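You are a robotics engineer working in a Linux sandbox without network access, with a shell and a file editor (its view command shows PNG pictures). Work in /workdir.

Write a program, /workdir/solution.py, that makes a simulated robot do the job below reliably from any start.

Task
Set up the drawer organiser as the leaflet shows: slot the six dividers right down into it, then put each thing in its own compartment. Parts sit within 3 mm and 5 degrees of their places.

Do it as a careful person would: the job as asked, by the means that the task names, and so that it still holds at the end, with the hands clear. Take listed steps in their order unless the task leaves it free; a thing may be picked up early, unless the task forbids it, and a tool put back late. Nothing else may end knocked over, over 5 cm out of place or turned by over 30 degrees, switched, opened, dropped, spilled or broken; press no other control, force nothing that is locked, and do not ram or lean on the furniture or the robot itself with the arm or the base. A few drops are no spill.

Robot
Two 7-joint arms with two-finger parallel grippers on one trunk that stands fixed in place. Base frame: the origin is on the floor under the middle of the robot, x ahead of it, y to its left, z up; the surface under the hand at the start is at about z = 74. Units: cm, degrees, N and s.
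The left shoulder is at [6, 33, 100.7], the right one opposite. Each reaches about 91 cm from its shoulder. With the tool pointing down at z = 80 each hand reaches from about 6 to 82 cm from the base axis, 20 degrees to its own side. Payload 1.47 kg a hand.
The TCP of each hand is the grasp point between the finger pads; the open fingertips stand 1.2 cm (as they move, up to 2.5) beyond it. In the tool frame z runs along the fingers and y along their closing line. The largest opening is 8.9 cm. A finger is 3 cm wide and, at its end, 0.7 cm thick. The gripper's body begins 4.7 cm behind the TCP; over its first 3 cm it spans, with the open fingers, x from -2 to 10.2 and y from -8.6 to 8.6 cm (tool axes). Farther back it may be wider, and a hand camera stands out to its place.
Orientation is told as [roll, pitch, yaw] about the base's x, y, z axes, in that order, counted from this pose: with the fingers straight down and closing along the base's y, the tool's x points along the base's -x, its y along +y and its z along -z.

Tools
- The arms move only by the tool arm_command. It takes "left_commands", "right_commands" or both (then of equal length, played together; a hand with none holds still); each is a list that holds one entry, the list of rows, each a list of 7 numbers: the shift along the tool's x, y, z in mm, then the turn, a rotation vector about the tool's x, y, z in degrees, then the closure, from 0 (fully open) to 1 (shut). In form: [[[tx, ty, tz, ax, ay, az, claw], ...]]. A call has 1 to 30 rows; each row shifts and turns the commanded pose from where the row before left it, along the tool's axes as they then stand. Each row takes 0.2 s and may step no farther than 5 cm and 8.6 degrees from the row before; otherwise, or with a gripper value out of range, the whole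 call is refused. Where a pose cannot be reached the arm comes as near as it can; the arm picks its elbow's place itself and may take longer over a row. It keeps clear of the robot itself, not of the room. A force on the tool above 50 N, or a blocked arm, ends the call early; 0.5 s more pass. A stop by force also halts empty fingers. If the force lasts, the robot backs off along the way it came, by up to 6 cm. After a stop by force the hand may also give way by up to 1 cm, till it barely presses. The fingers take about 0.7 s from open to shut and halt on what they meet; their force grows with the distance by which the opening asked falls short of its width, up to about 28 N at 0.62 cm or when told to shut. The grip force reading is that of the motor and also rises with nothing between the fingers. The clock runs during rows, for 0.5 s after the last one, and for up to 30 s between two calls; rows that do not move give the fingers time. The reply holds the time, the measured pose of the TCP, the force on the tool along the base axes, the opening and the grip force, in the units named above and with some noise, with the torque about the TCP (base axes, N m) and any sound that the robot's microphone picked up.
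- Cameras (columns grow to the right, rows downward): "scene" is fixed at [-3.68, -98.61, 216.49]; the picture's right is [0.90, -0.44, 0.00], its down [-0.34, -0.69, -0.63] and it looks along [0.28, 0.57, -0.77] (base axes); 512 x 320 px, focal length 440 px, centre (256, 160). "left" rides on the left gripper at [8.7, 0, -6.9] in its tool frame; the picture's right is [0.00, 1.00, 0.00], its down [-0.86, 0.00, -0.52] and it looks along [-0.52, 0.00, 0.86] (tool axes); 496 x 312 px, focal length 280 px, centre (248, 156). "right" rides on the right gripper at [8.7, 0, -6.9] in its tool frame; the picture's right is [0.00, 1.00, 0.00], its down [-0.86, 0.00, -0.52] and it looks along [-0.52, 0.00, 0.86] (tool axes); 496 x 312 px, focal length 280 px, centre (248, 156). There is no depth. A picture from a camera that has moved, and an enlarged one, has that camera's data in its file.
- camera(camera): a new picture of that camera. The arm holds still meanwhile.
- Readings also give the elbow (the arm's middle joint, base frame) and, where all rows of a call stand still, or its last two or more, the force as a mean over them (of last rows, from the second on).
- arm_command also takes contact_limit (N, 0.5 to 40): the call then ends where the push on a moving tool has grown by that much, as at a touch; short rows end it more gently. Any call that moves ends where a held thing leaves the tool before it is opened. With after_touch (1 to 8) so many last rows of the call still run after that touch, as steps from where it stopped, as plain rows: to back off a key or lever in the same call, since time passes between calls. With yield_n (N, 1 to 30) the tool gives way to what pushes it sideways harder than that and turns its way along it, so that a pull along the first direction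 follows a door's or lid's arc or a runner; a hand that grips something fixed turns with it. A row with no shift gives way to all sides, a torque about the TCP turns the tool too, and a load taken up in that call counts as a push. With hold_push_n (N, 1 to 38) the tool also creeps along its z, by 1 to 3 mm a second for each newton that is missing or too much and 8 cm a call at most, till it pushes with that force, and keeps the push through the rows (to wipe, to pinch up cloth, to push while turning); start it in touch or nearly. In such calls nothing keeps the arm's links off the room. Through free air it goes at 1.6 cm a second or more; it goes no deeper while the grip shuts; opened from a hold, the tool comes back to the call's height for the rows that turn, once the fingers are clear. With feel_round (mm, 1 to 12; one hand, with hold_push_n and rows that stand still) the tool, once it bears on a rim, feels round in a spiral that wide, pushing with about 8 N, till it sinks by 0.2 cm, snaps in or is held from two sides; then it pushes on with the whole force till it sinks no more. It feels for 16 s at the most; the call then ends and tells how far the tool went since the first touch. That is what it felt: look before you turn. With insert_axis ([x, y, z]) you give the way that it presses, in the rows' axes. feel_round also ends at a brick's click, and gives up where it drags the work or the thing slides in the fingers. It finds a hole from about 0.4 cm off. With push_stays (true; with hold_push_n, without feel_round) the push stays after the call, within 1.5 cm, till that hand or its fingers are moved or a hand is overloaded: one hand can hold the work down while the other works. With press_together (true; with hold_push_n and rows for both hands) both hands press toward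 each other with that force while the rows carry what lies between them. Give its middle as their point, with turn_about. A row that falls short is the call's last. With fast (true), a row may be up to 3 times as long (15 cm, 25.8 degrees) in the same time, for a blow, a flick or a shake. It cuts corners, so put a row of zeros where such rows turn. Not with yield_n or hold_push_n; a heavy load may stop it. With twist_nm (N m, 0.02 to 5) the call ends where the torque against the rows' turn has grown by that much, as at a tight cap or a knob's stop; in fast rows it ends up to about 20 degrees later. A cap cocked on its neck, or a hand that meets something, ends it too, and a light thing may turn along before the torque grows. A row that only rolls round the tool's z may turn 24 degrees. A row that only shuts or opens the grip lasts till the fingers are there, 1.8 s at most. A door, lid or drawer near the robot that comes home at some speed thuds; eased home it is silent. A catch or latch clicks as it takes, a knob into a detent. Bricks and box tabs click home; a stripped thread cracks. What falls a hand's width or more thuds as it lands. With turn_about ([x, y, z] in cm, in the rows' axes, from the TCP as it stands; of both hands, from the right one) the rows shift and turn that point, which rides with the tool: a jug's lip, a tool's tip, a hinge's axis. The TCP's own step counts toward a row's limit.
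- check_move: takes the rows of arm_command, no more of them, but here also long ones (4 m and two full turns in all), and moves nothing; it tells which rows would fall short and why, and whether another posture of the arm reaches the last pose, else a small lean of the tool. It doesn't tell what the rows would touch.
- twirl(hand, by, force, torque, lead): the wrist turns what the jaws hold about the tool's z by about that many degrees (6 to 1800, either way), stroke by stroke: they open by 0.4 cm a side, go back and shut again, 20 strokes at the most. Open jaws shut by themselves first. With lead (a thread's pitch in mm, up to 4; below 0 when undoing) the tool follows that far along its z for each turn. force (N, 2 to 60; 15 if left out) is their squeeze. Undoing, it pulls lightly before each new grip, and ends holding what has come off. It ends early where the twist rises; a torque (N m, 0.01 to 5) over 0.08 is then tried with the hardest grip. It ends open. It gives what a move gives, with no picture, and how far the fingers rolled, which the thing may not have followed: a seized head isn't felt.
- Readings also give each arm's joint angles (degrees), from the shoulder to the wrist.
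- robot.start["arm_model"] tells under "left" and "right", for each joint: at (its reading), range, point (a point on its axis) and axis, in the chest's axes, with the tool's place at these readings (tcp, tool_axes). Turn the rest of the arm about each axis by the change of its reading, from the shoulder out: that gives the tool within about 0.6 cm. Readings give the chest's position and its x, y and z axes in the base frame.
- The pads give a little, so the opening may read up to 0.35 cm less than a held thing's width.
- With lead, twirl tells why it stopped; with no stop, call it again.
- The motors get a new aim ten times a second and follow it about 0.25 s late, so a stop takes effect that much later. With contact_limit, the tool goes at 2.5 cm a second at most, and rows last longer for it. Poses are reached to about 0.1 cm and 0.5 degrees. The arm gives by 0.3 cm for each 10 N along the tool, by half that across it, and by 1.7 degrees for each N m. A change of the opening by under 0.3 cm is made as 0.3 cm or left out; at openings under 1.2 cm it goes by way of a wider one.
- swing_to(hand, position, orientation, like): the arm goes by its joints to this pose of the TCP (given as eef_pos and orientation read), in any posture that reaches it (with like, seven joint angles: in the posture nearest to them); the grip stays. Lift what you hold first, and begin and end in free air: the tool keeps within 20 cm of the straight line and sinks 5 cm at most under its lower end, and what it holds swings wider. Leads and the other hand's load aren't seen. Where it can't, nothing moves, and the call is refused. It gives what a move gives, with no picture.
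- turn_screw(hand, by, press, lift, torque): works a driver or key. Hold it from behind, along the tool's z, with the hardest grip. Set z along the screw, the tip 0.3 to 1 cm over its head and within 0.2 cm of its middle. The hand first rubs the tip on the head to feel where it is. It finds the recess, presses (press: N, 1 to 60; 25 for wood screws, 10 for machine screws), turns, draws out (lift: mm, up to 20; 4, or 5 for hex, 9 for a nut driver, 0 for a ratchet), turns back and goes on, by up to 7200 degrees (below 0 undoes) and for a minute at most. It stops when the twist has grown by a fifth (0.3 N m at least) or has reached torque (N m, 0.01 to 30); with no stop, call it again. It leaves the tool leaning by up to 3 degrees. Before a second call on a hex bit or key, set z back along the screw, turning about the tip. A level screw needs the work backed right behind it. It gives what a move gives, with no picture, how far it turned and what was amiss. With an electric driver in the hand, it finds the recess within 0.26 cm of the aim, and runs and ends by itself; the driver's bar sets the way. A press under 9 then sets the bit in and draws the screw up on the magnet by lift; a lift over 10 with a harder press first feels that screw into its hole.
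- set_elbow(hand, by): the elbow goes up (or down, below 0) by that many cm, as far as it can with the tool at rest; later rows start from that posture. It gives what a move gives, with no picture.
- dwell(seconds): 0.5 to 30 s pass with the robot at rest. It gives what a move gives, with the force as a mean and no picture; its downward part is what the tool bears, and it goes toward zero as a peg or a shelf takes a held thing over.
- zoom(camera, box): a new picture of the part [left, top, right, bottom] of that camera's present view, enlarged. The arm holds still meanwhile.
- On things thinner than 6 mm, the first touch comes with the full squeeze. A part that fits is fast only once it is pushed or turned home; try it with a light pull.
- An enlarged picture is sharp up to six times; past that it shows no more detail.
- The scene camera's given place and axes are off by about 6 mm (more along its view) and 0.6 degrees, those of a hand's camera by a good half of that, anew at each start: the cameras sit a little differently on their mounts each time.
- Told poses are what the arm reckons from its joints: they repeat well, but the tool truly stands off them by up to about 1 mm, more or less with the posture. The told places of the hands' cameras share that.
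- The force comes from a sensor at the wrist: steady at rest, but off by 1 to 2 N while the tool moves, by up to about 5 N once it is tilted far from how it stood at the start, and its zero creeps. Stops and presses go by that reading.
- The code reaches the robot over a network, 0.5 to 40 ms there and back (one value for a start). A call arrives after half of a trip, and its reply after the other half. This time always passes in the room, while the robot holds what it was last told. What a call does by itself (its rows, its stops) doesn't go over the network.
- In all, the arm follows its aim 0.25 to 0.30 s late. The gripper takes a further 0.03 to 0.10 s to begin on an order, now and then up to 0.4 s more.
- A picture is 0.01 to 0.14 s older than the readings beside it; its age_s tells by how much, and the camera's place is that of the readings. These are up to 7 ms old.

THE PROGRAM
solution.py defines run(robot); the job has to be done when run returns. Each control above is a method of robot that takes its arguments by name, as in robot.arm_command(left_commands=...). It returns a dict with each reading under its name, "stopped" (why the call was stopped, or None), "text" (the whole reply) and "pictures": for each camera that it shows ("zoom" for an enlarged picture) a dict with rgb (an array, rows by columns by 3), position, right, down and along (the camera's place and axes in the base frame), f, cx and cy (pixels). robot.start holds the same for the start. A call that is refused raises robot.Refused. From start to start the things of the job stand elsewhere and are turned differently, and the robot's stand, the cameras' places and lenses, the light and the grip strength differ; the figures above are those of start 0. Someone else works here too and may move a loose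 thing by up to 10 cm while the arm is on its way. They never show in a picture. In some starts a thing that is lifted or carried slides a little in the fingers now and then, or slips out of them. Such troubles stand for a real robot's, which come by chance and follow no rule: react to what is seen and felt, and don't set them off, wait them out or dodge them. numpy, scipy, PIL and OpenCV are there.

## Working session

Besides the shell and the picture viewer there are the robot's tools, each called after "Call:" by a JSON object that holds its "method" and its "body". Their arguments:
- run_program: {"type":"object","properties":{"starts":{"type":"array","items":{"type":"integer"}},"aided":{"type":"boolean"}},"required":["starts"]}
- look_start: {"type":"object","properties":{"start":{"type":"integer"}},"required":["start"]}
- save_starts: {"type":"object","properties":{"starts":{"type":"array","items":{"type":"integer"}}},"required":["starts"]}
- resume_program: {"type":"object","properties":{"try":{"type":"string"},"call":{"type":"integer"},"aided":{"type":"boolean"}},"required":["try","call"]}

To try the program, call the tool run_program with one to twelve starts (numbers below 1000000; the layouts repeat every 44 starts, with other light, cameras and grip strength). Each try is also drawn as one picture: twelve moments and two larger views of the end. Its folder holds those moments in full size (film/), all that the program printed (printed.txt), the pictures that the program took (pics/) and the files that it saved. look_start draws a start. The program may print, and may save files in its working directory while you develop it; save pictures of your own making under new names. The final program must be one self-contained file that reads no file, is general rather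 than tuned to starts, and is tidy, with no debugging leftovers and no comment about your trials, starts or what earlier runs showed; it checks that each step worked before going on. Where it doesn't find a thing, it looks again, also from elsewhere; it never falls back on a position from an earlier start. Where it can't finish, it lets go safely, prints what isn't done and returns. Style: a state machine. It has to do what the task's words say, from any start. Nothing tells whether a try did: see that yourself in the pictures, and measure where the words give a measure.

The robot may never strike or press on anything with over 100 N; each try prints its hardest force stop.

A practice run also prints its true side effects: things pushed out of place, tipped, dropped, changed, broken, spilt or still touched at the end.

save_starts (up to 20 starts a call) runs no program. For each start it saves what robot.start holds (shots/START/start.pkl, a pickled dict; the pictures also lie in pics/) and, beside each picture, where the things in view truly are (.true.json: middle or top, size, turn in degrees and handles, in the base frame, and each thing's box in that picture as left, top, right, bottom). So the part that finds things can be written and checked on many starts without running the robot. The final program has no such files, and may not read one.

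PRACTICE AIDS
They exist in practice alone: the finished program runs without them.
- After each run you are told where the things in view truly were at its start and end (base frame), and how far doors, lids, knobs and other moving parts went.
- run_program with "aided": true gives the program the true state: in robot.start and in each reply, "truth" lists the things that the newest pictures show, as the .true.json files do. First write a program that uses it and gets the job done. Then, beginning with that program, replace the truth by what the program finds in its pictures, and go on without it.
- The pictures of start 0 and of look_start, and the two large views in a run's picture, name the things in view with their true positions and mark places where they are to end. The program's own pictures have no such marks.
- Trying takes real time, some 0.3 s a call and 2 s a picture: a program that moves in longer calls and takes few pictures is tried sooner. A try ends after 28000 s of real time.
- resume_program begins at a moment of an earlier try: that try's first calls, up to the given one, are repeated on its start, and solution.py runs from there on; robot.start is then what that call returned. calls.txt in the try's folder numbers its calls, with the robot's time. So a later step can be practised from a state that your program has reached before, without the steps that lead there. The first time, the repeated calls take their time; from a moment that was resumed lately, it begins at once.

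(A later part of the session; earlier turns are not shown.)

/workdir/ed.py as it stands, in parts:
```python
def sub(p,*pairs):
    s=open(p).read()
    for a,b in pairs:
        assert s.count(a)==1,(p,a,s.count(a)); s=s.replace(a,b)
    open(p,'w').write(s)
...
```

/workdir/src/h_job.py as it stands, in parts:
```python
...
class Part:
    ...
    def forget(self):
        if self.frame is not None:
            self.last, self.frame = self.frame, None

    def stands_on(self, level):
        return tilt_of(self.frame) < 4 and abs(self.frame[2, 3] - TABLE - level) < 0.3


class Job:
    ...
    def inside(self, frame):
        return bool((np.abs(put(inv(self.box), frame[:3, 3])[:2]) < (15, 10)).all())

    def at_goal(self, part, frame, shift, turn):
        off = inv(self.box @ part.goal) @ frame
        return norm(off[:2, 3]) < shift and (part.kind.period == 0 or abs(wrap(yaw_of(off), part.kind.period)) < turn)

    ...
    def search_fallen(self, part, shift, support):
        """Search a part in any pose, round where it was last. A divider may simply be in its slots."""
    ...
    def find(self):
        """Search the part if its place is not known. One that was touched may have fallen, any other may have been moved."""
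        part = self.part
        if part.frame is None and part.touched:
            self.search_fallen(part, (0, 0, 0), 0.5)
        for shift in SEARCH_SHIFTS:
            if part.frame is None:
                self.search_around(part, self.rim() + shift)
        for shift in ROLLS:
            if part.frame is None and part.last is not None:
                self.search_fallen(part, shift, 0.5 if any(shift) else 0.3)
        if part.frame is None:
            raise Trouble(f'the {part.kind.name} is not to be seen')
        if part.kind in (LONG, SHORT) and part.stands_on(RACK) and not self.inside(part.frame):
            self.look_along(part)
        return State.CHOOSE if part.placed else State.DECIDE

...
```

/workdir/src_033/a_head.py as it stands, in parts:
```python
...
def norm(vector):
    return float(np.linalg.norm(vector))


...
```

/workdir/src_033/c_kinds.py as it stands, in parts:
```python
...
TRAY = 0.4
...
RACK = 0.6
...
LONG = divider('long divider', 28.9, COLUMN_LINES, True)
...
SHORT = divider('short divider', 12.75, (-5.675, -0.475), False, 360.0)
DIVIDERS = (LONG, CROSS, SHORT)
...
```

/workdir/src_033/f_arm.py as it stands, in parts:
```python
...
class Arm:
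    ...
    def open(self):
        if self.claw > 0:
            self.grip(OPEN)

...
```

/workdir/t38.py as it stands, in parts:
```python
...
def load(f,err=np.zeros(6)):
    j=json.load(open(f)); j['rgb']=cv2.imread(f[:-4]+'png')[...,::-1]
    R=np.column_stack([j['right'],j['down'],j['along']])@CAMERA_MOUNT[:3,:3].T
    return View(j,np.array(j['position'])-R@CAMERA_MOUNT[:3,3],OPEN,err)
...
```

```bash
cd /workdir; OMP_NUM_THREADS=1 python score.py 034; for s in 242 236 300 315 322 327; do echo "== $s"; grep -E "TROUBLE|FALSE|fallen|in slots|STOPPED" runs/034_start$s/log.txt | cut -c1-210; done
```

```text
034_start236 wall 1958 mean 0.6 max 1.3 nudges 1 blocked 1 troubles 9 []
034_start242 wall 2033 mean 0.9 max 1.7 nudges 4 blocked 0 troubles 9 ['correction fluid bottle 1.7mm 0deg z-0.0 t0', 'hole punch 1.7mm 0deg z0.0 t0']
034_start300 wall 1829 mean 0.6 max 1.7 nudges 4 blocked 0 troubles 6 []
034_start315 wall 1965 mean 0.7 max 1.4 nudges 1 blocked 0 troubles 9 ['block rubber 0.3mm -3deg z0.0 t0']
034_start322 wall 1385 mean 0.9 max 2.2 nudges 0 blocked 1 troubles 3 ['paste pot 2.0mm 0deg z-0.0 t0', 'paper clip tub 2.2mm 0deg z0.0 t0']
034_start327 wall 1826 mean 1.1 max 1.7 nudges 2 blocked 1 troubles 6 []
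== 242
c37 f73 FALSE ALARM in search_parts
c84 f103 FALSE ALARM in track_box
c84 f103 TROUBLE the organiser is not where it was
c86 f103 left STOPPED stopped in row 19 (left hand): the force on the tool changed by as much as was asked; the commanded pose now lies on the row's line, as far along as the tool got [59.60 34.35 78.05 181.80 
c106 f109 in slots long divider fit(<52.55 -1.49 74.95|0.0 -0.9 -87.50> s0.28 n382) TRUE-[5.15 0.17 -0.45] yaw -1 tilt 0
c106 f125 fallen long divider fit(<59.61 34.32 74.67|-0.0 0.0 1.85> s0.69 n2223) tilt 0.00 TRUE-[-0.01 -0.02 -0.07] yaw 0 tilt 0
c140 f143 FALSE ALARM in side_view
c140 f143 TROUBLE the organiser is not where it was
c157 f149 in slots long divider fit(<52.47 -1.62 74.57|-0.0 0.0 -87.45> s0.79 n1984) TRUE-[0.03 0.02 -0.07] yaw 0 tilt 0
c192 f166 FALSE ALARM in aim
c192 f166 TROUBLE the cross divider is not where it was
c307 f239 TROUBLE the stamp tin is not where it was
c329 f251 FALSE ALARM in search_parts
c375 f290 FALSE ALARM in look_down_on
c375 f290 TROUBLE the washi tape roll is not in its compartment
c390 f309 fallen washi tape roll fit(<60.57 9.90 74.61|0.0 0.0 -87.57> s0.83 n612) tilt 0.00 
c445 f334 FALSE ALARM in search_parts
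c480 f371 FALSE ALARM in slide_in
c488 f374 FALSE ALARM in track_box
c488 f374 TROUBLE the organiser is not where it was
c506 f393 fallen rubber band tub fit(<61.07 -1.28 74.59|0.0 0.0 -87.12> s0.79 n640) tilt 0.00 
c584 f436 FALSE ALARM in track_box
c584 f436 TROUBLE the organiser is not where it was
c599 f452 fallen paste pot fit(<55.27 -7.10 74.53|0.0 0.0 -87.51> s0.84 n453) tilt 0.00 TRUE-[0.03 -0.00 -0.03] yaw 0 tilt 0
c676 f500 FALSE ALARM in slide_in
c676 f500 TROUBLE the correction fluid bottle is not to be seen in the fingers
c678 f500 right STOPPED stopped in row 19 (right hand): the force on the tool changed by as much as was asked; the commanded pose now lies on the row's line, as far along as the tool got [72.84 -9.78 81.68 -150
c701 f519 fallen correction fluid bottle fit(<73.01 -9.66 74.53|-0.0 -0.0 27.89> s0.78 n317) tilt 0.00 TRUE-[-0.01 -0.04 -0.13] yaw 0 tilt 0
c711 f524 FALSE ALARM in track_box
c711 f524 TROUBLE the organiser is not where it was
c716 f524 right STOPPED stopped in row 19 (right hand): the force on the tool changed by as much as was asked; the commanded pose now lies on the row's line, as far along as the tool got [72.86 -9.76 81.78 -151
c739 f543 fallen correction fluid bottle fit(<73.04 -9.62 74.54|-0.0 0.0 130.66> s0.76 n316) tilt 0.00 TRUE-[-0.04 0.02 -0.14] yaw 0 tilt 0
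== 236
c75 f105 FALSE ALARM in check
c75 f105 TROUBLE the long divider is not in its slots
c91 f111 in slots long divider fit(<47.21 7.55 74.52|0.0 0.0 -90.46> s0.78 n1981) TRUE-[-0.01 0.15 -0.02] yaw -1 tilt 0
c261 f207 FALSE ALARM in search_parts
c318 f253 FALSE ALARM in slide_in
c318 f253 TROUBLE the drawing pin box is not to be seen in the fingers
c321 f253 left STOPPED stopped in row 19 (left hand): the force on the tool changed by as much as was asked; the commanded pose now lies on the row's line, as far along as the tool got [62.98 21.39 79.06 184.10
c338 f270 fallen drawing pin box fit(<62.99 21.41 74.47|-0.0 -0.0 3.92> s0.76 n1376) tilt 0.00 
c353 f281 FALSE ALARM in slide_in
c371 f289 FALSE ALARM in aim
c371 f289 TROUBLE the twine spool is not where it was
c394 f295 FALSE ALARM in search_parts
c397 f304 FALSE ALARM in aim
c397 f304 TROUBLE the twine spool is not where it was
c418 f318 FALSE ALARM in search_parts
c446 f337 left STOPPED stopped in row 9 (left hand): the force on the tool changed by as much as was asked; the commanded pose now lies on the row's line, as far along as the tool got [48.97 -16.82 80.55 135.40
c446 f337 TROUBLE the left hand was stopped: stopped in row 9 (left hand): the force on the tool changed by as much as was asked; the commanded pose now lies on the row's line, as far along as the tool got
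c466 f353 fallen rubber band tub fit(<49.02 -16.78 74.46|-0.0 -0.0 32.10> s0.69 n708) tilt 0.00 
c472 f355 right STOPPED stopped in row 9 (right hand): the force on the tool changed by as much as was asked; the commanded pose now lies on the row's line, as far along as the tool got [49.14 -16.76 80.66 -132
c472 f355 TROUBLE the right hand was stopped: stopped in row 9 (right hand): the force on the tool changed by as much as was asked; the commanded pose now lies on the row's line, as far along as the tool got
c493 f373 fallen rubber band tub fit(<49.00 -16.77 74.44|-0.0 0.0 -24.36> s0.69 n705) tilt 0.00 
c502 f375 left STOPPED stopped in row 10 (left hand): the force on the tool changed by as much as was asked; the commanded pose now lies on the row's line, as far along as the tool got [49.20 -16.82 80.56 110.8
c502 f375 TROUBLE the left hand was stopped: stopped in row 10 (left hand): the force on the tool changed by as much as was asked; the commanded pose now lies on the row's line, as far along as the tool got
c584 f430 FALSE ALARM in aim
c584 f430 TROUBLE the address stamp is not where it was
c616 f445 FALSE ALARM in track_box
c616 f445 TROUBLE the organiser is not where it was
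c619 f445 right STOPPED stopped in row 19 (right hand): the force on the tool changed by as much as was asked; the commanded pose now lies on the row's line, as far along as the tool got [48.82 -32.87 81.00 -19
c642 f462 fallen address stamp fit(<48.83 -32.86 74.51|-0.0 0.0 13.63> s0.84 n726) tilt 0.00 TRUE-[-0.03 -0.04 -0.11] yaw 0 tilt 0
== 300
c35 f73 FALSE ALARM in search_parts
c92 f113 FALSE ALARM in side_view
c92 f113 TROUBLE the organiser is not where it was
c109 f119 in slots long divider fit(<47.23 -1.35 74.54|0.0 0.2 -87.25> s0.85 n2006) TRUE-[0.07 -0.04 -0.04] yaw 0 tilt 0
c236 f188 FALSE ALARM in check
c255 f206 FALSE ALARM in aim
c255 f206 TROUBLE the stamp tin is not where it was
c275 f217 FALSE ALARM in search_parts
c286 f231 FALSE ALARM in slide_in
c286 f231 TROUBLE the stamp tin is not to be seen in the fingers
c288 f231 right STOPPED stopped in row 20 (right hand): the force on the tool changed by as much as was asked; the commanded pose now lies on the row's line, as far along as the tool got [68.02 -2.59 78.36 -182
c309 f250 fallen stamp tin fit(<68.00 -2.58 74.45|0.0 -0.0 -2.52> s0.83 n593) tilt 0.00 
c564 f435 FALSE ALARM in look_down_on
c564 f435 TROUBLE the correction fluid bottle is not in its compartment
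c579 f454 fallen correction fluid bottle fit(<49.62 4.36 74.52|0.0 0.0 -86.90> s0.75 n265) tilt 0.00 TRUE-[-0.02 -0.06 -0.02] yaw 0 tilt 0
c596 f460 FALSE ALARM in look_down_on
c596 f460 TROUBLE the correction fluid bottle is not in its compartment
c598 f463 FALSE ALARM in track_box
c612 f483 fallen correction fluid bottle fit(<49.61 4.36 74.51|-0.0 -0.0 -177.71> s0.75 n264) tilt 0.00 TRUE-[-0.01 -0.06 -0.01] yaw 0 tilt 0
c720 f575 FALSE ALARM in inspect
c722 f578 FALSE ALARM in track_box
c722 f578 TROUBLE the organiser is not where it was
c740 f595 fallen rubber band tub fit(<55.83 -0.95 74.54|0.0 0.0 -86.71> s0.84 n613) tilt 0.00 
== 315
c68 f99 FALSE ALARM in aim
c68 f99 TROUBLE the long divider is not where it was
c85 f111 FALSE ALARM in aim
c85 f111 TROUBLE the long divider is not where it was
c161 f154 FALSE ALARM in check
c161 f154 TROUBLE the cross divider is not in its slots
c175 f160 in slots cross divider fit(<53.16 19.67 74.53|0.0 0.0 3.52> s0.93 n1026) TRUE-[0.04 0.03 -0.03] yaw -1 tilt 0
c205 f175 FALSE ALARM in side_view
c205 f175 TROUBLE the organiser is not where it was
c219 f181 in slots cross divider fit(<53.43 14.85 74.54|0.0 -0.0 3.46> s0.96 n1023) TRUE-[0.07 0.05 -0.04] yaw -0 tilt 0
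c262 f212 FALSE ALARM in watch
c262 f212 TROUBLE the short divider is not to be seen in the fingers
c268 f212 left STOPPED stopped in row 19 (left hand): the force on the tool changed by as much as was asked; the commanded pose now lies on the row's line, as far along as the tool got [61.36 32.64 78.07 180.10
c286 f218 in slots short divider fit(<57.22 3.80 74.58|0.0 0.1 3.49> s0.64 n103) TRUE-[2.38 28.80 0.02] yaw -3 tilt 0
c286 f234 fallen short divider fit(<59.56 32.58 74.63|0.0 -0.0 0.12> s0.77 n1174) tilt 0.00 TRUE-[0.04 0.02 -0.03] yaw -0 tilt 0
c317 f253 FALSE ALARM in check
c317 f256 FALSE ALARM in check
c317 f256 TROUBLE the short divider is not in its slots
c331 f262 in slots short divider fit(<57.23 3.82 74.54|-0.0 -0.0 3.53> s0.92 n771) TRUE-[-0.03 -0.02 -0.04] yaw 0 tilt 0
c412 f327 FALSE ALARM in look_down_on
c412 f327 TROUBLE the washi tape roll is not in its compartment
c424 f346 fallen washi tape roll fit(<58.98 23.23 74.54|0.0 0.0 19.16> s0.88 n604) tilt 0.00 
c447 f354 left STOPPED stopped in row 5 (left hand): the force on the tool changed by as much as was asked; the commanded pose now lies on the row's line, as far along as the tool got [73.01 26.24 81.81 183.80 
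c447 f354 TROUBLE the left hand was stopped: stopped in row 5 (left hand): the force on the tool changed by as much as was asked; the commanded pose now lies on the row's line, as far along as the tool got
c464 f373 fallen drawing pin box fit(<72.99 26.31 74.39|0.0 0.0 3.81> s0.75 n1444) tilt 0.00 
c464 f373 FALSE ALARM in search_fallen
c477 f382 FALSE ALARM in search_parts
c589 f458 FALSE ALARM in track_box
c589 f458 TROUBLE the organiser is not where it was
c592 f458 left STOPPED stopped in row 19 (left hand): the force on the tool changed by as much as was asked; the commanded pose now lies on the row's line, as far along as the tool got [72.34 21.71 80.57 165.00
c609 f477 fallen paste pot fit(<72.33 21.73 74.44|0.0 0.0 0.08> s0.80 n523) tilt 0.00 TRUE-[-0.03 -0.03 -0.04] yaw 0 tilt 0
== 322
c70 f104 FALSE ALARM in side_view
c70 f104 TROUBLE the organiser is not where it was
c86 f110 in slots long divider fit(<46.84 7.58 74.55|0.0 -0.1 -90.86> s0.89 n1975) TRUE-[-0.04 0.02 -0.05] yaw -0 tilt 0
c121 f130 FALSE ALARM in aim
c121 f130 TROUBLE the cross divider is not where it was
c189 f169 FALSE ALARM in check
c344 f274 TROUBLE the twine spool is not where it was
== 327
c34 f74 FALSE ALARM in search_parts
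c115 f130 FALSE ALARM in check
c115 f130 TROUBLE the long divider is not in its slots
c131 f136 in slots long divider fit(<37.47 13.93 74.54|0.0 -0.2 -91.90> s0.85 n1988) TRUE-[0.03 0.07 -0.04] yaw -0 tilt 0
c161 f152 FALSE ALARM in check
c168 f157 FALSE ALARM in aim
c168 f157 TROUBLE the cross divider is not where it was
c194 f175 FALSE ALARM in watch
c194 f175 TROUBLE the cross divider is not to be seen in the fingers
c196 f175 left STOPPED stopped in row 19 (left hand): the force on the tool changed by as much as was asked; the commanded pose now lies on the row's line, as far along as the tool got [44.47 35.68 78.06 179.80
c216 f181 in slots cross divider fit(<40.14 17.21 74.13|0.0 0.1 -1.92> s0.17 n505) TRUE-[0.16 4.59 0.37] yaw -0 tilt 0
c216 f197 fallen cross divider fit(<44.50 35.63 74.65|0.0 -0.0 -0.20> s0.75 n1538) tilt 0.00 TRUE-[0.00 0.07 -0.05] yaw 0 tilt 0
c246 f213 FALSE ALARM in check
c277 f232 FALSE ALARM in check
c320 f261 FALSE ALARM in search_parts
c320 f262 FALSE ALARM in search_parts
c383 f310 FALSE ALARM in slide_in
c383 f310 TROUBLE the drawing pin box is not to be seen in the fingers
c386 f310 left STOPPED stopped in row 18 (left hand): the force on the tool changed by as much as was asked; the commanded pose now lies on the row's line, as far along as the tool got [58.00 26.28 79.12 184.00
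c405 f327 fallen drawing pin box fit(<58.02 26.23 74.41|-0.0 -0.0 3.81> s0.84 n1378) tilt 0.00 
c586 f466 left STOPPED stopped in row 4 (left hand): the force on the tool changed by as much as was asked; the commanded pose now lies on the row's line, as far along as the tool got [40.31 19.40 82.26 147.90 
c606 f483 FALSE ALARM in slide_in
c636 f506 FALSE ALARM in look_down_on
c636 f506 TROUBLE the paper clip tub is not in its compartment
c648 f523 fallen paper clip tub fit(<34.11 14.09 74.53|0.0 0.0 -92.11> s0.85 n577) tilt 0.00 TRUE-[-0.01 0.01 -0.03] yaw 0 tilt 0
c686 f543 FALSE ALARM in track_box
c686 f543 TROUBLE the organiser is not where it was
c698 f562 fallen memo cube fit(<34.35 25.14 74.55|-0.0 0.0 -1.89> s0.94 n654) tilt 0.00 TRUE-[0.05 0.06 -0.05] yaw -0 tilt 0
```

```bash
cd /workdir; awk '{c=substr($1,2)+0} c>=416 && c<=560' runs/034_start236/log.txt | grep -vE "settled| at \[|swung" | cut -c1-420 | head -90
```

```text
c418 f308 search memo cube 0.54 fit(<50.89 -24.81 74.40|0.0 0.0 57.07> s0.69 n628) TRUE-[-0.09 0.01 0.00] yaw -0 tilt 0 [moved 0.06]
c418 f309 search staple box 0.37 fit(<62.96 -6.72 74.40|0.0 0.0 2.74> s0.61 n849) TRUE-[0.04 0.02 -0.00] yaw 0 tilt 0 [moved 0.03]
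c418 f310 search paper clip tub 0.68 fit(<40.87 -37.65 74.40|0.0 0.0 0.00> s0.75 n328) TRUE-[-0.07 -0.05 0.00] yaw 0 tilt 0 
c418 f311 search paste pot 0.66 fit(<60.92 15.66 74.40|0.0 0.0 0.00> s0.79 n296) TRUE-[0.08 -0.06 0.00] yaw 0 tilt 0 [moved 0.05]
c418 f312 search battery carton 0.67 fit(<39.01 -26.03 74.40|0.0 0.0 78.05> s0.89 n451) TRUE-[-0.01 0.03 0.00] yaw -0 tilt 0 [moved 0.02]
c418 f313 search block rubber 0.65 fit(<56.95 -34.91 74.40|0.0 0.0 54.04> s0.92 n153) TRUE-[-0.05 0.01 0.00] yaw -0 tilt 0 [moved 0.01]
c418 f314 search twine spool 0.71 fit(<39.25 -16.79 74.40|0.0 0.0 0.00> s0.72 n431)  
c418 f315 search address stamp 0.46 fit(<48.87 -32.91 74.40|0.0 0.0 13.79> s0.69 n400) TRUE-[-0.07 0.01 -0.00] yaw 0 tilt 0 [moved 0.01]
c418 f316 search correction fluid bottle 0.41 fit(<62.99 0.36 74.40|0.0 0.0 0.00> s0.73 n146) TRUE-[0.01 -0.06 0.00] yaw 0 tilt 0 [moved 0.03]
c418 f317 search rubber band tub 0.63 fit(<49.01 -16.79 74.40|0.0 0.0 0.00> s0.83 n404)  [moved 0.00]
c418 f318 search hole punch 0.28 fit(<57.95 -16.23 74.40|0.0 0.0 -0.40> s0.44 n669) TRUE-[-0.15 0.03 -0.00] yaw 0 tilt 0 [moved 0.22]
c418 f318 FALSE ALARM in search_parts
c418 f318 == DECIDE twine spool 794.10 wall 1092
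c418 f318 plan right  0.11 w 5.00 6.80 hold <0.00 0.00 5.56|0.0 0.0 -150.00> pick [39.25 -16.79 79.96 -150.00 0.00 0.00] place [50.46 -3.51 80.06 -150.48 0.00 0.00]
c418 f318 == PICK twine spool 794.10 wall 1093
c421 f319 above twine spool high fit(<39.27 -16.84 74.40|0.0 0.0 0.00> s0.64 n249) [0.01 -0.05 0.00] 
c423 f320 above twine spool low fit(<39.26 -16.82 74.40|0.0 0.0 0.00> s0.69 n296) [-0.00 0.02 0.00] 
c425 f320 gripped 4.95 5.00 23.60 [0.20 -0.10 0.40]
c426 f320 == PLACE twine spool 820.00 wall 1119
c428 f323    track <0.05 -0.01 0.00|0.0 0.0 0.06> 0.88 439
c428 f326    slide 0.13 0.61 
c428 f326    release 0.10
c431 f329    slide 0.02 0.53 
c431 f329    release 0.10
c434 f329 == CHECK twine spool 836.00 wall 1141
c437 f332    track <0.03 0.01 0.00|0.0 0.0 0.03> 0.90 522
c437 f335 checked twine spool right  <-0.07 0.02 0.00|0.0 0.0 0.00> off <-0.07 0.02 0.00|0.0 0.0 0.00> [0.75] 180 
c437 f335 == CHOOSE twine spool 839.60 wall 1145
c437 f335 == FIND rubber band tub 839.60 wall 1145
c437 f335 == DECIDE rubber band tub 839.60 wall 1145
c437 f335 plan left  0.12 w 5.20 7.00 hold <0.00 0.00 5.52|0.0 0.0 135.00> pick [49.01 -16.79 79.92 135.00 0.00 0.00] place [50.55 7.62 80.02 134.61 0.00 0.00]
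c437 f335 == PICK rubber band tub 839.60 wall 1146
c443 f336 above rubber band tub high fit(<48.94 -16.69 74.40|0.0 0.0 0.00> s0.56 n214) [-0.07 0.10 0.00] 
c445 f337 above rubber band tub low fit(<48.98 -16.72 74.40|0.0 0.0 0.00> s0.56 n251) [0.03 -0.03 0.00] 
c446 f337 left STOPPED stopped in row 9 (left hand): the force on the tool changed by as much as was asked; the commanded pose now lies on the row's line, as far along as the tool got [48.97 -16.82 80.55 135.40 0.20 -0.10] F [-0.60 -0.50 0.40] M [0.07 -0.01 -0.01] w 7.04
c446 f337 TROUBLE the left hand was stopped: stopped in row 9 (left hand): the force on the tool changed by as much as was asked; the commanded pose now lies on the row's line, as far along as the tool got
c446 f337 == RECOVER rubber band tub 857.70 wall 1164
c453 f340    track <-0.07 -0.02 0.00|0.0 0.0 -0.06> 0.98 126
c453 f340    box <44.53 7.73 74.00|0.0 0.0 -90.44> 
c453 f340 == CHOOSE rubber band tub 867.90 wall 1175
c453 f340 == FIND rubber band tub 867.90 wall 1175
c466 f352    located [[2.72 0.69 0 [49.02 -16.79 76.75]] [2.70 0.69 0 [49.01 -16.78 76.75]] [1.23 0.44 178 [48.99 -16.76 80.30]]]
c466 f353 fallen rubber band tub fit(<49.02 -16.78 74.46|-0.0 -0.0 32.10> s0.69 n708) tilt 0.00 
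c466 f353 == DECIDE rubber band tub 893.40 wall 1213
c466 f353 plan right  0.13 w 5.20 7.00 hold <0.00 0.00 5.52|0.0 0.0 -165.00> pick [49.02 -16.78 79.98 -132.90 0.00 0.00] place [50.53 7.69 80.02 -135.44 0.00 0.00]
c466 f353 == PICK rubber band tub 893.40 wall 1213
c469 f354 above rubber band tub high fit(<48.99 -16.81 74.46|-0.0 -0.0 32.10> s0.57 n221) [-0.02 -0.03 0.00] 
c471 f355 above rubber band tub low fit(<49.02 -16.81 74.46|-0.0 -0.0 32.10> s0.49 n262) [0.02 -0.01 0.00] 
c472 f355 right STOPPED stopped in row 9 (right hand): the force on the tool changed by as much as was asked; the commanded pose now lies on the row's line, as far along as the tool got [49.14 -16.76 80.66 -132.80 0.10 0.20] F [0.00 0.60 1.80] M [0.02 -0.02 0.01] w 7.00
c472 f355 TROUBLE the right hand was stopped: stopped in row 9 (right hand): the force on the tool changed by as much as was asked; the commanded pose now lies on the row's line, as far along as the tool got
c472 f355 == RECOVER rubber band tub 916.20 wall 1235
c479 f358    track <0.01 0.01 0.00|0.0 0.0 -0.02> 0.98 123
c479 f358    box <44.54 7.72 74.00|0.0 0.0 -90.47> 
c479 f358 == CHOOSE rubber band tub 929.20 wall 1250
c479 f358 == FIND rubber band tub 929.20 wall 1250
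c493 f372    located [[2.77 0.70 0 [48.99 -16.78 76.74]] [2.74 0.68 0 [49.00 -16.78 76.74]] [1.29 0.45 178 [48.98 -16.75 80.29]]]
c493 f373 fallen rubber band tub fit(<49.00 -16.77 74.44|-0.0 0.0 -24.36> s0.69 n705) tilt 0.00 
c493 f373 == DECIDE rubber band tub 956.00 wall 1292
c493 f373 plan left  0.16 w 5.20 7.00 hold <0.00 0.00 5.52|0.0 0.0 135.00> pick [49.00 -16.77 79.97 110.64 0.00 0.00] place [50.54 7.67 80.02 119.53 0.00 0.00]
c493 f373 == PICK rubber band tub 956.00 wall 1292
c499 f374 above rubber band tub high fit(<48.98 -16.79 74.44|-0.0 0.0 -24.36> s0.61 n214) [-0.02 -0.02 0.00] 
c501 f375 above rubber band tub low fit(<49.00 -16.82 74.44|-0.0 0.0 -24.36> s0.60 n251) [0.03 -0.03 0.00] 
c502 f375 left STOPPED stopped in row 10 (left hand): the force on the tool changed by as much as was asked; the commanded pose now lies on the row's line, as far along as the tool got [49.20 -16.82 80.56 110.80 0.40 -0.60] F [-0.80 -0.30 1.80] M [0.07 -0.04 -0.01] w 7.04
c502 f375 TROUBLE the left hand was stopped: stopped in row 10 (left hand): the force on the tool changed by as much as was asked; the commanded pose now lies on the row's line, as far along as the tool got
c502 f375 == RECOVER rubber band tub 984.80 wall 1319
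c509 f378    track <-0.02 0.01 0.00|0.0 0.0 0.00> 0.98 131
c509 f378    box <44.54 7.74 74.00|0.0 0.0 -90.47> 
c509 f378 == CHOOSE rubber band tub 995.20 wall 1326
c509 f378 == FIND block rubber 995.20 wall 1326
c509 f378 == DECIDE block rubber 995.20 wall 1326
c509 f378 plan right  2.36 w 3.60 5.40 hold <0.00 0.00 3.32|0.0 0.0 180.00> pick [56.95 -34.91 77.72 -125.96 0.00 0.00] place [44.45 -3.46 77.82 -90.47 0.00 0.00]
c509 f378 == PICK block rubber 995.20 wall 1327
c515 f379 above block rubber high fit(<56.90 -34.98 74.40|0.0 0.0 53.65> s0.82 n83) [-0.05 -0.07 0.00] TRUE-[0.00 0.08 0.00] yaw 0 tilt 0
c517 f380 above block rubber low fit(<56.94 -34.95 74.40|0.0 0.0 54.20> s0.80 n110) [0.04 0.03 0.00] TRUE-[-0.04 0.05 0.00] yaw -0 tilt 0
c519 f380 gripped 3.48 3.60 22.60 [-0.40 -0.20 0.70]
c520 f380 == PLACE block rubber 1017.20 wall 1341
c522 f383    track <0.12 0.01 0.00|0.0 0.0 0.13> 0.88 298
c522 f386    slide 0.06 0.82 TRUE-[0.06 0.06 -0.02] yaw -0 tilt 1
c522 f386    release 2.09
c527 f389    slide 0.08 0.95 TRUE-[-0.04 0.07 -0.00] yaw 0 tilt 0
c527 f389    release 2.09
c531 f389 == CHECK block rubber 1037.50 wall 1357
c534 f392    track <-0.06 0.03 0.00|0.0 0.0 0.05> 0.86 394
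c534 f395 checked block rubber right  <-0.01 -0.08 0.00|0.0 0.0 0.61> off <-0.01 -0.08 0.00|0.0 0.0 0.61> [0.52] 78 TRUE-[0.06 0.01 0.00] yaw -0 tilt 0
c534 f395 == CHOOSE block rubber 1041.30 wall 1360
c534 f395 == FIND paste pot 1041.30 wall 1360
c534 f395 == DECIDE paste pot 1041.30 wall 1360
c534 f395 plan left  0.12 w 3.60 5.40 hold <0.00 0.00 6.12|0.0 0.0 150.00> pick [60.92 15.66 80.52 150.00 0.00 0.00] place [44.55 2.08 80.62 149.71 0.00 0.00]
c534 f395 == PICK paste pot 1041.30 wall 1360
c540 f396 above paste pot high fit(<60.91 15.67 74.40|0.0 0.0 0.00> s0.81 n160) [-0.01 0.01 0.00] TRUE-[0.09 -0.07 0.00] yaw 0 tilt 0
```

```bash
cd /workdir; awk '{c=substr($1,2)+0} c>=436 && c<=490' runs/034_start315/log.txt | cut -c1-420 | head -70; grep -E "search " runs/034_start315/log.txt | cut -c1-200 | sed -n 19,50p
```

```text
c436 f346    settled 1 [0.00 -0.04 -0.04 0.40 0.00 -0.10]
c436 f346 nudged [-0.00 0.04 0.04 -0.40 -0.00 0.10] F [-2.90 1.70 6.90]
c438 f346 == CHECK washi tape roll 898.20 wall 1212
c440 f346 left at [56.60 23.05 86.83 183.80 22.10 -0.20] err [0.03 0.02 0.01 -0.00 -0.04 -0.20] [15 6 -3 135 -18 18 31] elbow [14 31 129]
c441 f349    track <-0.04 -0.01 0.00|0.0 0.0 -0.12> 0.94 458
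c441 f352 checked washi tape roll left  <0.02 -0.04 0.00|0.0 0.0 -0.00> off <0.02 -0.04 0.00|0.0 0.0 -0.00> [0.88] 208 
c441 f352 == CHOOSE washi tape roll 901.90 wall 1216
c441 f352 == FIND drawing pin box 901.90 wall 1216
c441 f352 == DECIDE drawing pin box 901.90 wall 1216
c441 f352 plan left  0.88 w 3.60 5.40 hold <0.00 0.00 4.62|0.0 0.0 180.00> pick [72.98 26.34 79.02 183.94 0.00 0.00] place [59.32 17.62 79.12 183.36 0.00 0.00]
c441 f352 == PICK drawing pin box 901.90 wall 1217
c443 f352 left at [72.92 26.34 85.91 183.90 0.20 0.00] err [-0.07 -0.00 -0.09 -0.04 0.20 0.00] [5 47 0 65 0 66 9] elbow [30 30 116]
c444 f353 above drawing pin box high fit(<72.93 26.30 74.40|0.0 0.0 3.82> s0.74 n411) [-0.06 -0.04 0.00] 
c446 f354 above drawing pin box low fit(<72.94 26.29 74.40|0.0 0.0 3.78> s0.86 n483) [0.02 -0.01 0.00] 
c447 f354 left STOPPED stopped in row 5 (left hand): the force on the tool changed by as much as was asked; the commanded pose now lies on the row's line, as far along as the tool got [73.01 26.24 81.81 183.80 0.00 0.30] F [-1.10 0.90 2.10] M [-0.12 -0.13 0.00] w 5.41
c447 f354 TROUBLE the left hand was stopped: stopped in row 5 (left hand): the force on the tool changed by as much as was asked; the commanded pose now lies on the row's line, as far along as the tool got
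c447 f354 == RECOVER drawing pin box 911.40 wall 1228
c452 f354 left swung [-0.05 -0.06 -0.00 0.00 0.16 0.00] [24 -6 4 133 -15 36 39]
c453 f354 left at [49.88 11.76 92.08 180.00 20.20 0.00] err [-0.03 0.08 -0.03 0.00 0.06 0.00] [23 -3 4 135 -17 31 41] elbow [8 31 130]
c454 f357    track <0.04 -0.01 0.00|0.0 0.0 0.19> 0.97 145
c454 f357    box <53.66 11.64 74.00|0.0 0.0 -86.45> 
c454 f357 == CHOOSE drawing pin box 921.90 wall 1238
c454 f357 == FIND drawing pin box 921.90 wall 1238
c455 f357 left at [66.12 23.22 93.17 24.50 -9.60 0.10] err [0.01 0.01 -0.06 0.21 0.26 0.10] [9 22 2 95 -8 54 -140] elbow [21 30 125]
c457 f357 left at [73.30 22.35 94.48 94.00 2.10 -0.10] err [0.07 -0.09 0.06 -0.29 -0.04 -0.10] [10 48 -4 50 5 81 -79] elbow [31 28 116]
c459 f357 left at [72.97 26.33 94.83 164.20 14.00 0.20] err [-0.03 0.05 -0.00 -0.09 -0.14 0.20] [19 32 -19 81 16 54 -19] elbow [25 28 122]
c461 f357 left at [72.94 26.23 94.88 234.50 14.30 -0.20] err [-0.04 -0.11 0.05 0.21 0.16 -0.20] [32 42 -36 69 12 67 56] elbow [26 23 119]
c463 f357 left at [68.69 32.58 93.15 304.10 -10.20 0.00] err [-0.03 0.09 -0.08 -0.19 -0.34 0.00] [29 35 -43 84 35 67 103] elbow [25 26 122]
c464 f372    located [[3.03 0.75 0 [72.99 26.31 76.09]] [2.75 0.70 0 [72.99 26.32 76.09]] [2.29 0.74 90 [72.99 26.30 76.07]]]
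c464 f373 fallen drawing pin box fit(<72.99 26.31 74.39|0.0 0.0 3.81> s0.75 n1444) tilt 0.00 
c464 f373 FALSE ALARM in search_fallen
c465 f373 left at [69.51 17.62 95.78 180.20 23.10 -0.10] err [0.10 -0.02 -0.04 0.20 -0.04 -0.10] [37 23 -26 98 6 37 11] elbow [19 25 125]
c467 f373 left at [67.70 27.24 95.97 89.80 21.00 -0.20] err [0.04 0.01 -0.04 -0.20 -0.14 -0.20] [1 30 -5 78 24 73 -100] elbow [25 32 123]
c469 f373 left swung [-0.02 0.05 -0.02 -0.10 0.20 0.00] [-24 -37 -1 137 -1 79 -115]
c470 f373 right swung [0.04 0.09 -0.03 0.10 -0.04 0.20] [34 37 -3 72 -12 50 38]
c472 f373 right swung [0.02 0.09 -0.01 -0.00 0.06 -0.20] [21 0 -5 122 -8 39 21]
c474 f373 right at [58.62 -20.41 97.23 -90.20 18.90 -0.10] err [-0.03 -0.12 0.02 -0.20 -0.24 -0.10] [6 11 0 103 21 64 -92] elbow [16 -31 128]
c476 f373 right at [54.60 -23.46 97.53 -40.00 16.30 0.10] err [0.04 0.02 -0.00 0.00 0.16 0.10] [2 13 3 97 11 80 -137] elbow [17 -32 127]
c477 f374 search memo cube 0.50 fit(<58.31 -24.52 74.40|0.0 0.0 81.62> s0.92 n565) TRUE-[-0.01 0.02 0.00] yaw 0 tilt 0 [moved 0.01]
c477 f375 search staple box 0.38 fit(<72.97 -1.72 74.40|0.0 0.0 2.89> s0.79 n755) TRUE-[0.03 0.02 -0.00] yaw 0 tilt 0 [moved 0.02]
c477 f376 search paper clip tub 0.67 fit(<48.72 -31.50 74.40|0.0 0.0 0.00> s0.73 n289) TRUE-[-0.02 -0.00 0.00] yaw 0 tilt 0 [moved 0.01]
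c477 f377 search paste pot 0.68 fit(<72.41 21.75 74.40|0.0 0.0 0.00> s0.85 n306) TRUE-[-0.01 -0.05 0.00] yaw 0 tilt 0 [moved 4.23]
c477 f378 search battery carton 0.64 fit(<48.80 -22.29 74.40|0.0 0.0 75.61> s0.91 n447) TRUE-[0.00 -0.01 0.00] yaw 0 tilt 0 [moved 0.01]
c477 f379 search block rubber 0.64 fit(<66.95 -31.08 74.40|0.0 0.0 165.17> s0.97 n153) TRUE-[0.05 -0.02 0.00] yaw -0 tilt 0 [moved 0.01]
c477 f380 search twine spool 0.69 fit(<48.66 -11.64 74.40|0.0 0.0 0.00> s0.76 n428)  [moved 0.00]
c477 f381 search address stamp 0.47 fit(<58.38 -31.93 74.40|0.0 0.0 107.93> s0.82 n375) TRUE-[0.02 0.03 -0.00] yaw 0 tilt 0 [moved 0.00]
c477 f382 search correction fluid bottle 0.35 fit(<72.99 5.33 74.40|0.0 0.0 0.00> s0.78 n139) TRUE-[0.01 -0.03 0.00] yaw 0 tilt 0 [moved 0.01]
c477 f382 FALSE ALARM in search_parts
c477 f383 search rubber band tub 0.46 fit(<59.09 -11.24 74.40|0.0 0.0 0.00> s0.71 n457)  [moved 0.01]
c477 f384 search hole punch 0.27 fit(<68.22 -13.38 74.40|0.0 0.0 -2.65> s0.56 n637) TRUE-[-0.22 0.08 -0.00] yaw 1 tilt 0 [moved 0.02]
c477 f385 search drawing pin box 0.47 fit(<73.00 26.32 74.40|0.0 0.0 4.03> s0.78 n658)  
c477 f385 == DECIDE drawing pin box 978.20 wall 1313
c477 f385 plan left  1.85 w 5.60 7.40 hold <0.00 0.00 4.35|0.0 0.0 90.00> pick [73.00 26.32 78.75 94.03 0.00 0.00] place [59.30 17.60 78.85 93.55 0.00 0.00]
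c477 f385 == PICK drawing pin box 978.20 wall 1314
c478 f385 right swung [-0.01 0.01 0.06 0.00 0.20 0.20] [-24 -37 -1 137 0 79 -115]
c480 f385 left swung [0.08 -0.06 0.01 -0.03 0.00 -0.10] [5 46 1 52 0 81 -79]
c481 f385 left at [72.85 26.37 86.01 94.00 0.00 0.00] err [-0.15 0.05 0.01 -0.03 0.00 0.00] [4 47 1 65 -1 67 -79] elbow [30 30 116]
c482 f386 above drawing pin box high fit(<72.97 26.33 74.40|0.0 0.0 3.96> s0.95 n386) [-0.03 0.01 0.00] 
c484 f387 above drawing pin box low fit(<72.99 26.31 74.40|0.0 0.0 4.07> s0.83 n406) [0.02 -0.02 0.00] 
c485 f387    settled 0 [0.02 -0.04 -0.01 0.07 0.00 0.00]
c486 f387 gripped 5.59 5.60 24.80 [-0.90 0.80 0.90]
c487 f387 == PLACE drawing pin box 1004.80 wall 1330
c488 f387 left at [59.26 17.57 86.49 93.50 0.00 0.00] err [-0.04 -0.03 0.03 -0.05 0.00 0.00] [11 22 5 105 -2 52 -68] elbow [21 29 125]
c489 f390    track <-0.05 0.00 0.00|0.0 0.0 -0.21> 0.96 326
c489 f393    slide 0.10 0.75 
c489 f393    release 1.05
c344 f265 search drawing pin box 0.49 fit(<72.98 26.34 74.40|0.0 0.0 3.94> s0.79 n732)  
c344 f266 search paper clip tub 0.67 fit(<48.72 -31.49 74.40|0.0 0.0 0.00> s0.75 n287) TRUE-[-0.02 -0.01 0.00] yaw 0 tilt 0 
c344 f267 search paste pot 0.69 fit(<74.57 18.12 74.40|0.0 0.0 0.00> s0.87 n302) TRUE-[0.03 -0.02 0.00] yaw 0 tilt 0 
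c344 f268 search washi tape roll 0.37 fit(<68.62 -22.63 74.40|0.0 0.0 0.00> s0.86 n507)  
c344 f269 search battery carton 0.64 fit(<48.81 -22.28 74.40|0.0 0.0 75.58> s0.90 n447) TRUE-[-0.01 -0.02 0.00] yaw 0 tilt 0 
c344 f270 search block rubber 0.64 fit(<66.95 -31.09 74.40|0.0 0.0 165.10> s0.89 n153) TRUE-[0.05 -0.01 0.00] yaw -0 tilt 0 
c344 f271 search twine spool 0.69 fit(<48.66 -11.64 74.40|0.0 0.0 0.00> s0.78 n433)  
c344 f272 search address stamp 0.47 fit(<58.38 -31.94 74.40|0.0 0.0 107.92> s0.83 n375) TRUE-[0.02 0.04 -0.00] yaw 0 tilt 0 
c344 f273 search correction fluid bottle 0.36 fit(<72.98 5.32 74.40|0.0 0.0 0.00> s0.83 n141) TRUE-[0.02 -0.02 0.00] yaw 0 tilt 0 
c344 f274 search rubber band tub 0.47 fit(<59.09 -11.23 74.40|0.0 0.0 0.00> s0.71 n459)  
c344 f275 search stamp tin 0.61 fit(<72.97 12.28 74.40|0.0 0.0 -3.49> s0.86 n312)  
c344 f276 search hole punch 0.28 fit(<68.24 -13.39 74.40|0.0 0.0 -2.41> s0.52 n628) TRUE-[-0.24 0.09 -0.00] yaw 0 tilt 0 
c477 f374 search memo cube 0.50 fit(<58.31 -24.52 74.40|0.0 0.0 81.62> s0.92 n565) TRUE-[-0.01 0.02 0.00] yaw 0 tilt 0 [moved 0.01]
c477 f375 search staple box 0.38 fit(<72.97 -1.72 74.40|0.0 0.0 2.89> s0.79 n755) TRUE-[0.03 0.02 -0.00] yaw 0 tilt 0 [moved 0.02]
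c477 f376 search paper clip tub 0.67 fit(<48.72 -31.50 74.40|0.0 0.0 0.00> s0.73 n289) TRUE-[-0.02 -0.00 0.00] yaw 0 tilt 0 [moved 0.01]
c477 f377 search paste pot 0.68 fit(<72.41 21.75 74.40|0.0 0.0 0.00> s0.85 n306) TRUE-[-0.01 -0.05 0.00] yaw 0 tilt 0 [moved 4.23]
c477 f378 search battery carton 0.64 fit(<48.80 -22.29 74.40|0.0 0.0 75.61> s0.91 n447) TRUE-[0.00 -0.01 0.00] yaw 0 tilt 0 [moved 0.01]
c477 f379 search block rubber 0.64 fit(<66.95 -31.08 74.40|0.0 0.0 165.17> s0.97 n153) TRUE-[0.05 -0.02 0.00] yaw -0 tilt 0 [moved 0.01]
c477 f380 search twine spool 0.69 fit(<48.66 -11.64 74.40|0.0 0.0 0.00> s0.76 n428)  [moved 0.00]
c477 f381 search address stamp 0.47 fit(<58.38 -31.93 74.40|0.0 0.0 107.93> s0.82 n375) TRUE-[0.02 0.03 -0.00] yaw 0 tilt 0 [moved 0.00]
c477 f382 search correction fluid bottle 0.35 fit(<72.99 5.33 74.40|0.0 0.0 0.00> s0.78 n139) TRUE-[0.01 -0.03 0.00] yaw 0 tilt 0 [moved 0.01]
c477 f383 search rubber band tub 0.46 fit(<59.09 -11.24 74.40|0.0 0.0 0.00> s0.71 n457)  [moved 0.01]
c477 f384 search hole punch 0.27 fit(<68.22 -13.38 74.40|0.0 0.0 -2.65> s0.56 n637) TRUE-[-0.22 0.08 -0.00] yaw 1 tilt 0 [moved 0.02]
c477 f385 search drawing pin box 0.47 fit(<73.00 26.32 74.40|0.0 0.0 4.03> s0.78 n658)  
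c693 f529 search memo cube 0.51 fit(<58.30 -24.51 74.40|0.0 0.0 81.64> s0.91 n567) TRUE-[-0.00 0.01 0.00] yaw 0 tilt 0 [moved 0.02]
c693 f530 search staple box 0.37 fit(<72.97 -1.65 74.40|0.0 0.0 2.98> s0.75 n751) TRUE-[0.03 -0.05 -0.00] yaw 0 tilt 0 [moved 0.08]
c693 f531 search paper clip tub 0.66 fit(<48.73 -31.49 74.40|0.0 0.0 0.00> s0.76 n290) TRUE-[-0.03 -0.01 0.00] yaw 0 tilt 0 [moved 0.01]
c693 f532 search correction fluid bottle 0.37 fit(<72.98 5.35 74.40|0.0 0.0 0.00> s0.87 n139) TRUE-[0.02 -0.05 0.00] yaw 0 tilt 0 
c693 f533 search hole punch 0.27 fit(<67.93 -13.37 74.40|0.0 0.0 -2.85> s0.62 n639) TRUE-[0.07 0.07 -0.00] yaw 1 tilt 0 [moved 0.29]
```

```bash
cd /workdir; cat > t47.py <<'EOF'
from lib import *
R=pickle.load(open('runs/034_start315/rec.pkl','rb')); prev=None
for i,(name,k,r) in enumerate(R['calls']):
    for t in r.get('truth',[]):
        if t['name']=='paste pot':
            c=tuple(t['centre'])
            if c!=prev: print(i,name,c,'last seen at call',seen if prev else None)
            prev=c; seen=i
for i in range(344,448):
    name,k,r=R['calls'][i]
    p=np.array(r['left_eef_pos']); q=np.array(r['right_eef_pos'])
    pot=[t['centre'] for t in r.get('truth',[]) if t['name']=='paste pot']
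    if min(norm(p[:2]-(74,19)),norm(q[:2]-(74,19)))<14 or (pot and name=='camera'): print(i,name,'L',p,'R',q,r['left_contact_force'],pot)
EOF
OMP_NUM_THREADS=1 python t47.py | cut -c1-190
```

```text
0 arm_command (74.6, 18.1, 77.0) last seen at call None
349 arm_command (72.3, 21.9, 77.0) last seen at call 348
446 arm_command (72.4, 21.8, 77.0) last seen at call 445
447 arm_command (72.4, 21.7, 77.0) last seen at call 446
586 arm_command (72.4, 21.7, 78.4) last seen at call 585
587 arm_command (54.1, 6.1, 84.7) last seen at call 586
589 arm_command (72.3, 21.8, 84.6) last seen at call 588
590 arm_command (72.4, 21.7, 84.5) last seen at call 589
591 arm_command (72.4, 21.7, 77.0) last seen at call 590
592 arm_command (72.3, 21.7, 77.0) last seen at call 591
615 arm_command (72.4, 21.8, 77.0) last seen at call 614
616 arm_command (72.4, 21.8, 78.5) last seen at call 615
617 arm_command (53.9, 6.1, 84.6) last seen at call 616
619 arm_command (54.1, 6.0, 81.7) last seen at call 618
620 arm_command (54.1, 6.0, 77.7) last seen at call 619
622 arm_command (54.0, 6.1, 77.2) last seen at call 621
623 arm_command (54.1, 6.0, 77.3) last seen at call 622
624 arm_command (54.0, 6.1, 77.2) last seen at call 623
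625 arm_command (54.1, 6.0, 77.2) last seen at call 624
626 arm_command (54.1, 6.0, 77.1) last seen at call 625
346 swing_to L [71.08 13.02 95.15] R [ 32.04 -45.97 103.98] [-0.8, 0.6, 0.4] [[74.6, 18.1, 77.0]]
347 arm_command L [73.   12.54 86.06] R [ 32.06 -45.95 103.97] [-0.9, 0.7, 0.7] [[74.6, 18.1, 77.0]]Traceback (most recent call last):
  File "/workdir/t47.py", line 11, in <module>
    p=np.array(r['left_eef_pos']); q=np.array(r['right_eef_pos'])
               ~^^^^^^^^^^^^^^^^
KeyError: 'left_eef_pos'
```

```bash
cd /workdir; cat > t47.py <<'EOF'
from lib import *
R=pickle.load(open('runs/034_start315/rec.pkl','rb'))
for i in list(range(345,356))+[445,446,447]:
    name,k,r=R['calls'][i]
    pot=[t['centre'] for t in r.get('truth',[]) if t['name']=='paste pot']
    print(i,name,r.get('t'),'L',r.get('left_eef_pos'),r.get('left_orientation'),r.get('left_width'),r.get('left_contact_force'),pot)
EOF
OMP_NUM_THREADS=1 python t47.py | cut -c1-190; awk '{c=substr($1,2)+0} c>=345 && c<=356' runs/034_start315/log.txt | cut -c1-220
```

```text
345 arm_command 698.8 L [31.99, 45.97, 104.0] [0.1, 0.0, 89.9] 7.47 [-0.5, 0.4, 0.7] [[74.6, 18.1, 77.0]]
346 swing_to 701.2 L [71.08, 13.02, 95.15] [-0.1, 6.0, 86.4] 7.47 [-0.8, 0.6, 0.4] [[74.6, 18.1, 77.0]]
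347 arm_command 703.2 L [73.0, 12.54, 86.06] [0.1, 6.0, 86.4] 7.47 [-0.9, 0.7, 0.7] [[74.6, 18.1, 77.0]]
348 camera None L None None None None [[74.6, 18.1, 77.0]]
349 arm_command 706.6 L [72.95, 12.55, 80.42] [0.1, 6.0, 86.0] 7.47 [-0.8, 0.6, 0.6] [[72.3, 21.9, 77.0]]
350 camera None L None None None None [[72.3, 21.9, 77.0]]
351 arm_command 709.4 L [73.09, 12.49, 78.16] [0.1, 6.0, 85.9] 7.47 [-0.7, 0.3, 0.9] [[72.3, 21.9, 77.0]]
352 arm_command 710.5 L [72.94, 12.52, 78.15] [-0.4, 6.1, 85.9] 7.47 [-0.8, 0.2, 0.6] [[72.3, 21.9, 77.0]]
353 arm_command 712.1 L [72.94, 12.51, 78.16] [-0.4, 6.1, 85.9] 5.68 [-0.6, 0.3, 0.8] [[72.3, 21.9, 77.0]]
354 arm_command 714.0 L [72.97, 12.52, 79.58] [-0.4, 6.1, 85.9] 5.68 [-0.8, 0.3, 0.3] [[72.3, 21.9, 77.0]]
355 arm_command 717.6 L [60.01, 6.62, 85.87] [0.1, 5.9, 93.5] 5.68 [-0.8, 0.6, 0.1] [[72.3, 21.9, 77.0]]
445 camera None L None None None None [[72.3, 21.9, 77.0]]
446 arm_command 911.4 L [73.02, 26.23, 81.82] [0.3, 0.0, -176.2] 5.41 [-1.1, 0.9, 2.1] [[72.4, 21.8, 77.0]]
447 arm_command 912.8 L [72.94, 26.3, 81.75] [0.3, 0.0, -176.2] 6.21 [-0.8, 0.2, 0.6] [[72.4, 21.7, 77.0]]
c345 f276 right swung [0.07 0.04 -0.02 0.10 -0.10 -0.10] [-24 -37 -1 137 -1 79 -115]
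c347 f276 left swung [-0.01 -0.06 -0.02 -0.11 0.00 -0.10] [12 46 6 52 1 79 -77]
c348 f276 left at [72.99 12.55 86.05 86.40 6.00 0.10] err [0.00 0.04 0.05 -0.11 0.00 0.10] [13 54 3 52 3 71 -79] elbow [32 26 113]
c349 f277 above stamp tin high fit(<72.99 12.29 74.40|0.0 0.0 -4.23> s0.79 n179) [0.03 0.01 0.00] 
c351 f278 above stamp tin low fit(<72.97 12.31 74.40|0.0 0.0 -4.03> s0.75 n243) [-0.03 0.02 0.00] 
c353 f278    settled 1 [0.06 0.00 -0.01 0.07 -0.10 0.40]
c354 f278 gripped 5.68 5.70 26.30 [-0.60 0.30 0.80]
c355 f278 == PLACE stamp tin 714.00 wall 958
c356 f278 left at [60.00 6.63 85.86 93.50 5.90 0.10] err [0.01 -0.03 0.03 -0.03 -0.10 0.10] [20 29 4 96 3 51 -64] elbow [23 26 123]
```

```bash
cd /workdir; cat > /tmp/e2.py <<'EOF'
import sys; sys.path.insert(0,'/workdir')
from ed import *
sub('/workdir/src/h_job.py',
('''    def at_goal(self, part''','''    def stands_ready(self, part):
        """Whether a part is known to stand upright in the rack or on a tray."""
        return part.frame is not None and not self.inside(part.frame) and part.stands_on(part.kind.level)

    def at_goal(self, part'''),
('''            self.search_fallen(part, (0, 0, 0), 0.5)
''','''            self.search_fallen(part, (0, 0, 0), 0.5)
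            if part.misses and self.stands_ready(part):    # a neighbour may have been moved into the fingers' way
                part.forget()
'''),
('''        if part.kind in (LONG, SHORT) and part.stands_on(RACK) and not self.inside(part.frame):
''','''        if part.kind in (LONG, SHORT) and self.stands_ready(part):
'''))
sub('/workdir/src/h_job.py',
('''        return part.frame is not None and not self.inside(part.frame) and part.stands_on(part.kind.level)
''','''        level = RACK if part.kind in DIVIDERS else TRAY
        return part.frame is not None and not self.inside(part.frame) and part.stands_on(level)
'''))
EOF
python /tmp/e2.py; cat tail_drop.py; echo; cat cfg_thing.py; echo; cat cfg_div.py; ls runs | sed 's/_start/ /' | awk '{a[$1]=a[$1]" "$2} END{for(k in a) print k":"a[k]}' | sort | tail -18
```

```text
# forced drops (practice only)
MAXCALLS=2200; MAXWALL=3600
_carry=Job.carry
def carry(self,target):
    part,arm=self.part,self.arm
    if not hasattr(self,'drng'):
        self.drng=np.random.default_rng(int(abs(self.box[0,3])*1e6)%2**31); self.ndrop=0
    if not hasattr(part,'dropped') and self.plan.then is None:
        part.dropped=False
        if (part.kind in DIVIDERS)==(DROP['kinds']=='div') and self.drng.random()<DROP['p'] and self.ndrop<DROP['max']:
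            part.dropped=True; self.ndrop+=1; k=int(self.drng.integers(*DROP['rows'])); call=arm.link.call
            def dropping(control,**a):
                del arm.link.call
                key=f'{arm.name}_commands'; rows=a[key][0]; kk=min(k,len(rows)-4)
                rows=[r[:6]+[r[6] if i<kk-1 else max(0,r[6]-1.7/OPEN)] for i,r in enumerate(rows[:kk+2])]+[[0]*6+[max(0,arm.claw-1.7/OPEN)]]
                call(control,**{key:[rows]}); r=dict(call(control,**{key:[[[0]*6+[arm.claw]]*4]})); r['stopped']=f'forced drop in row {kk}'
                note('DROPPED',part.kind.name,'row',k)
                return r
            arm.link.call=dropping
    return _carry(self,target)
Job.carry=carry
if DROP['kinds']=='div':
    _find=Job.find
    def find(self):
        if self.part.kind not in DIVIDERS: raise SystemError('enough')
        return _find(self)
    Job.find=find

DROP=dict(kinds='thing',p=.35,rows=(10,15),max=4)

DROP=dict(kinds='div',p=.5,rows=(6,13),max=2)
012: 11
013: 14 15 16 17 18 19 3 44 45 46 48 8
014: 1 10 12 3 5 7
015: 0 11 13 16 17 2 4 6 9
016: 0 11 13 16 18 2 4 9
017: 46 50
018: 20 21 22 23 24 25 26 27 28 29 30 31
019: 0 11 16 2
020: 0 13 16 17 4 6
021: 13 18 21 24 4 9
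022: 47 55 64 71
023: 64
024: 64
025: 101 106 108 110 112 114 116 118 64 88 92 97
031: 116 137 142 157 158 196 223 226 230 238 245 265
032: 143 145 154 160 185 190 198 199 223 225 236 250
033: 181 198 236 242 272 279 283 291
034: 236 242 300 315 322 327
```

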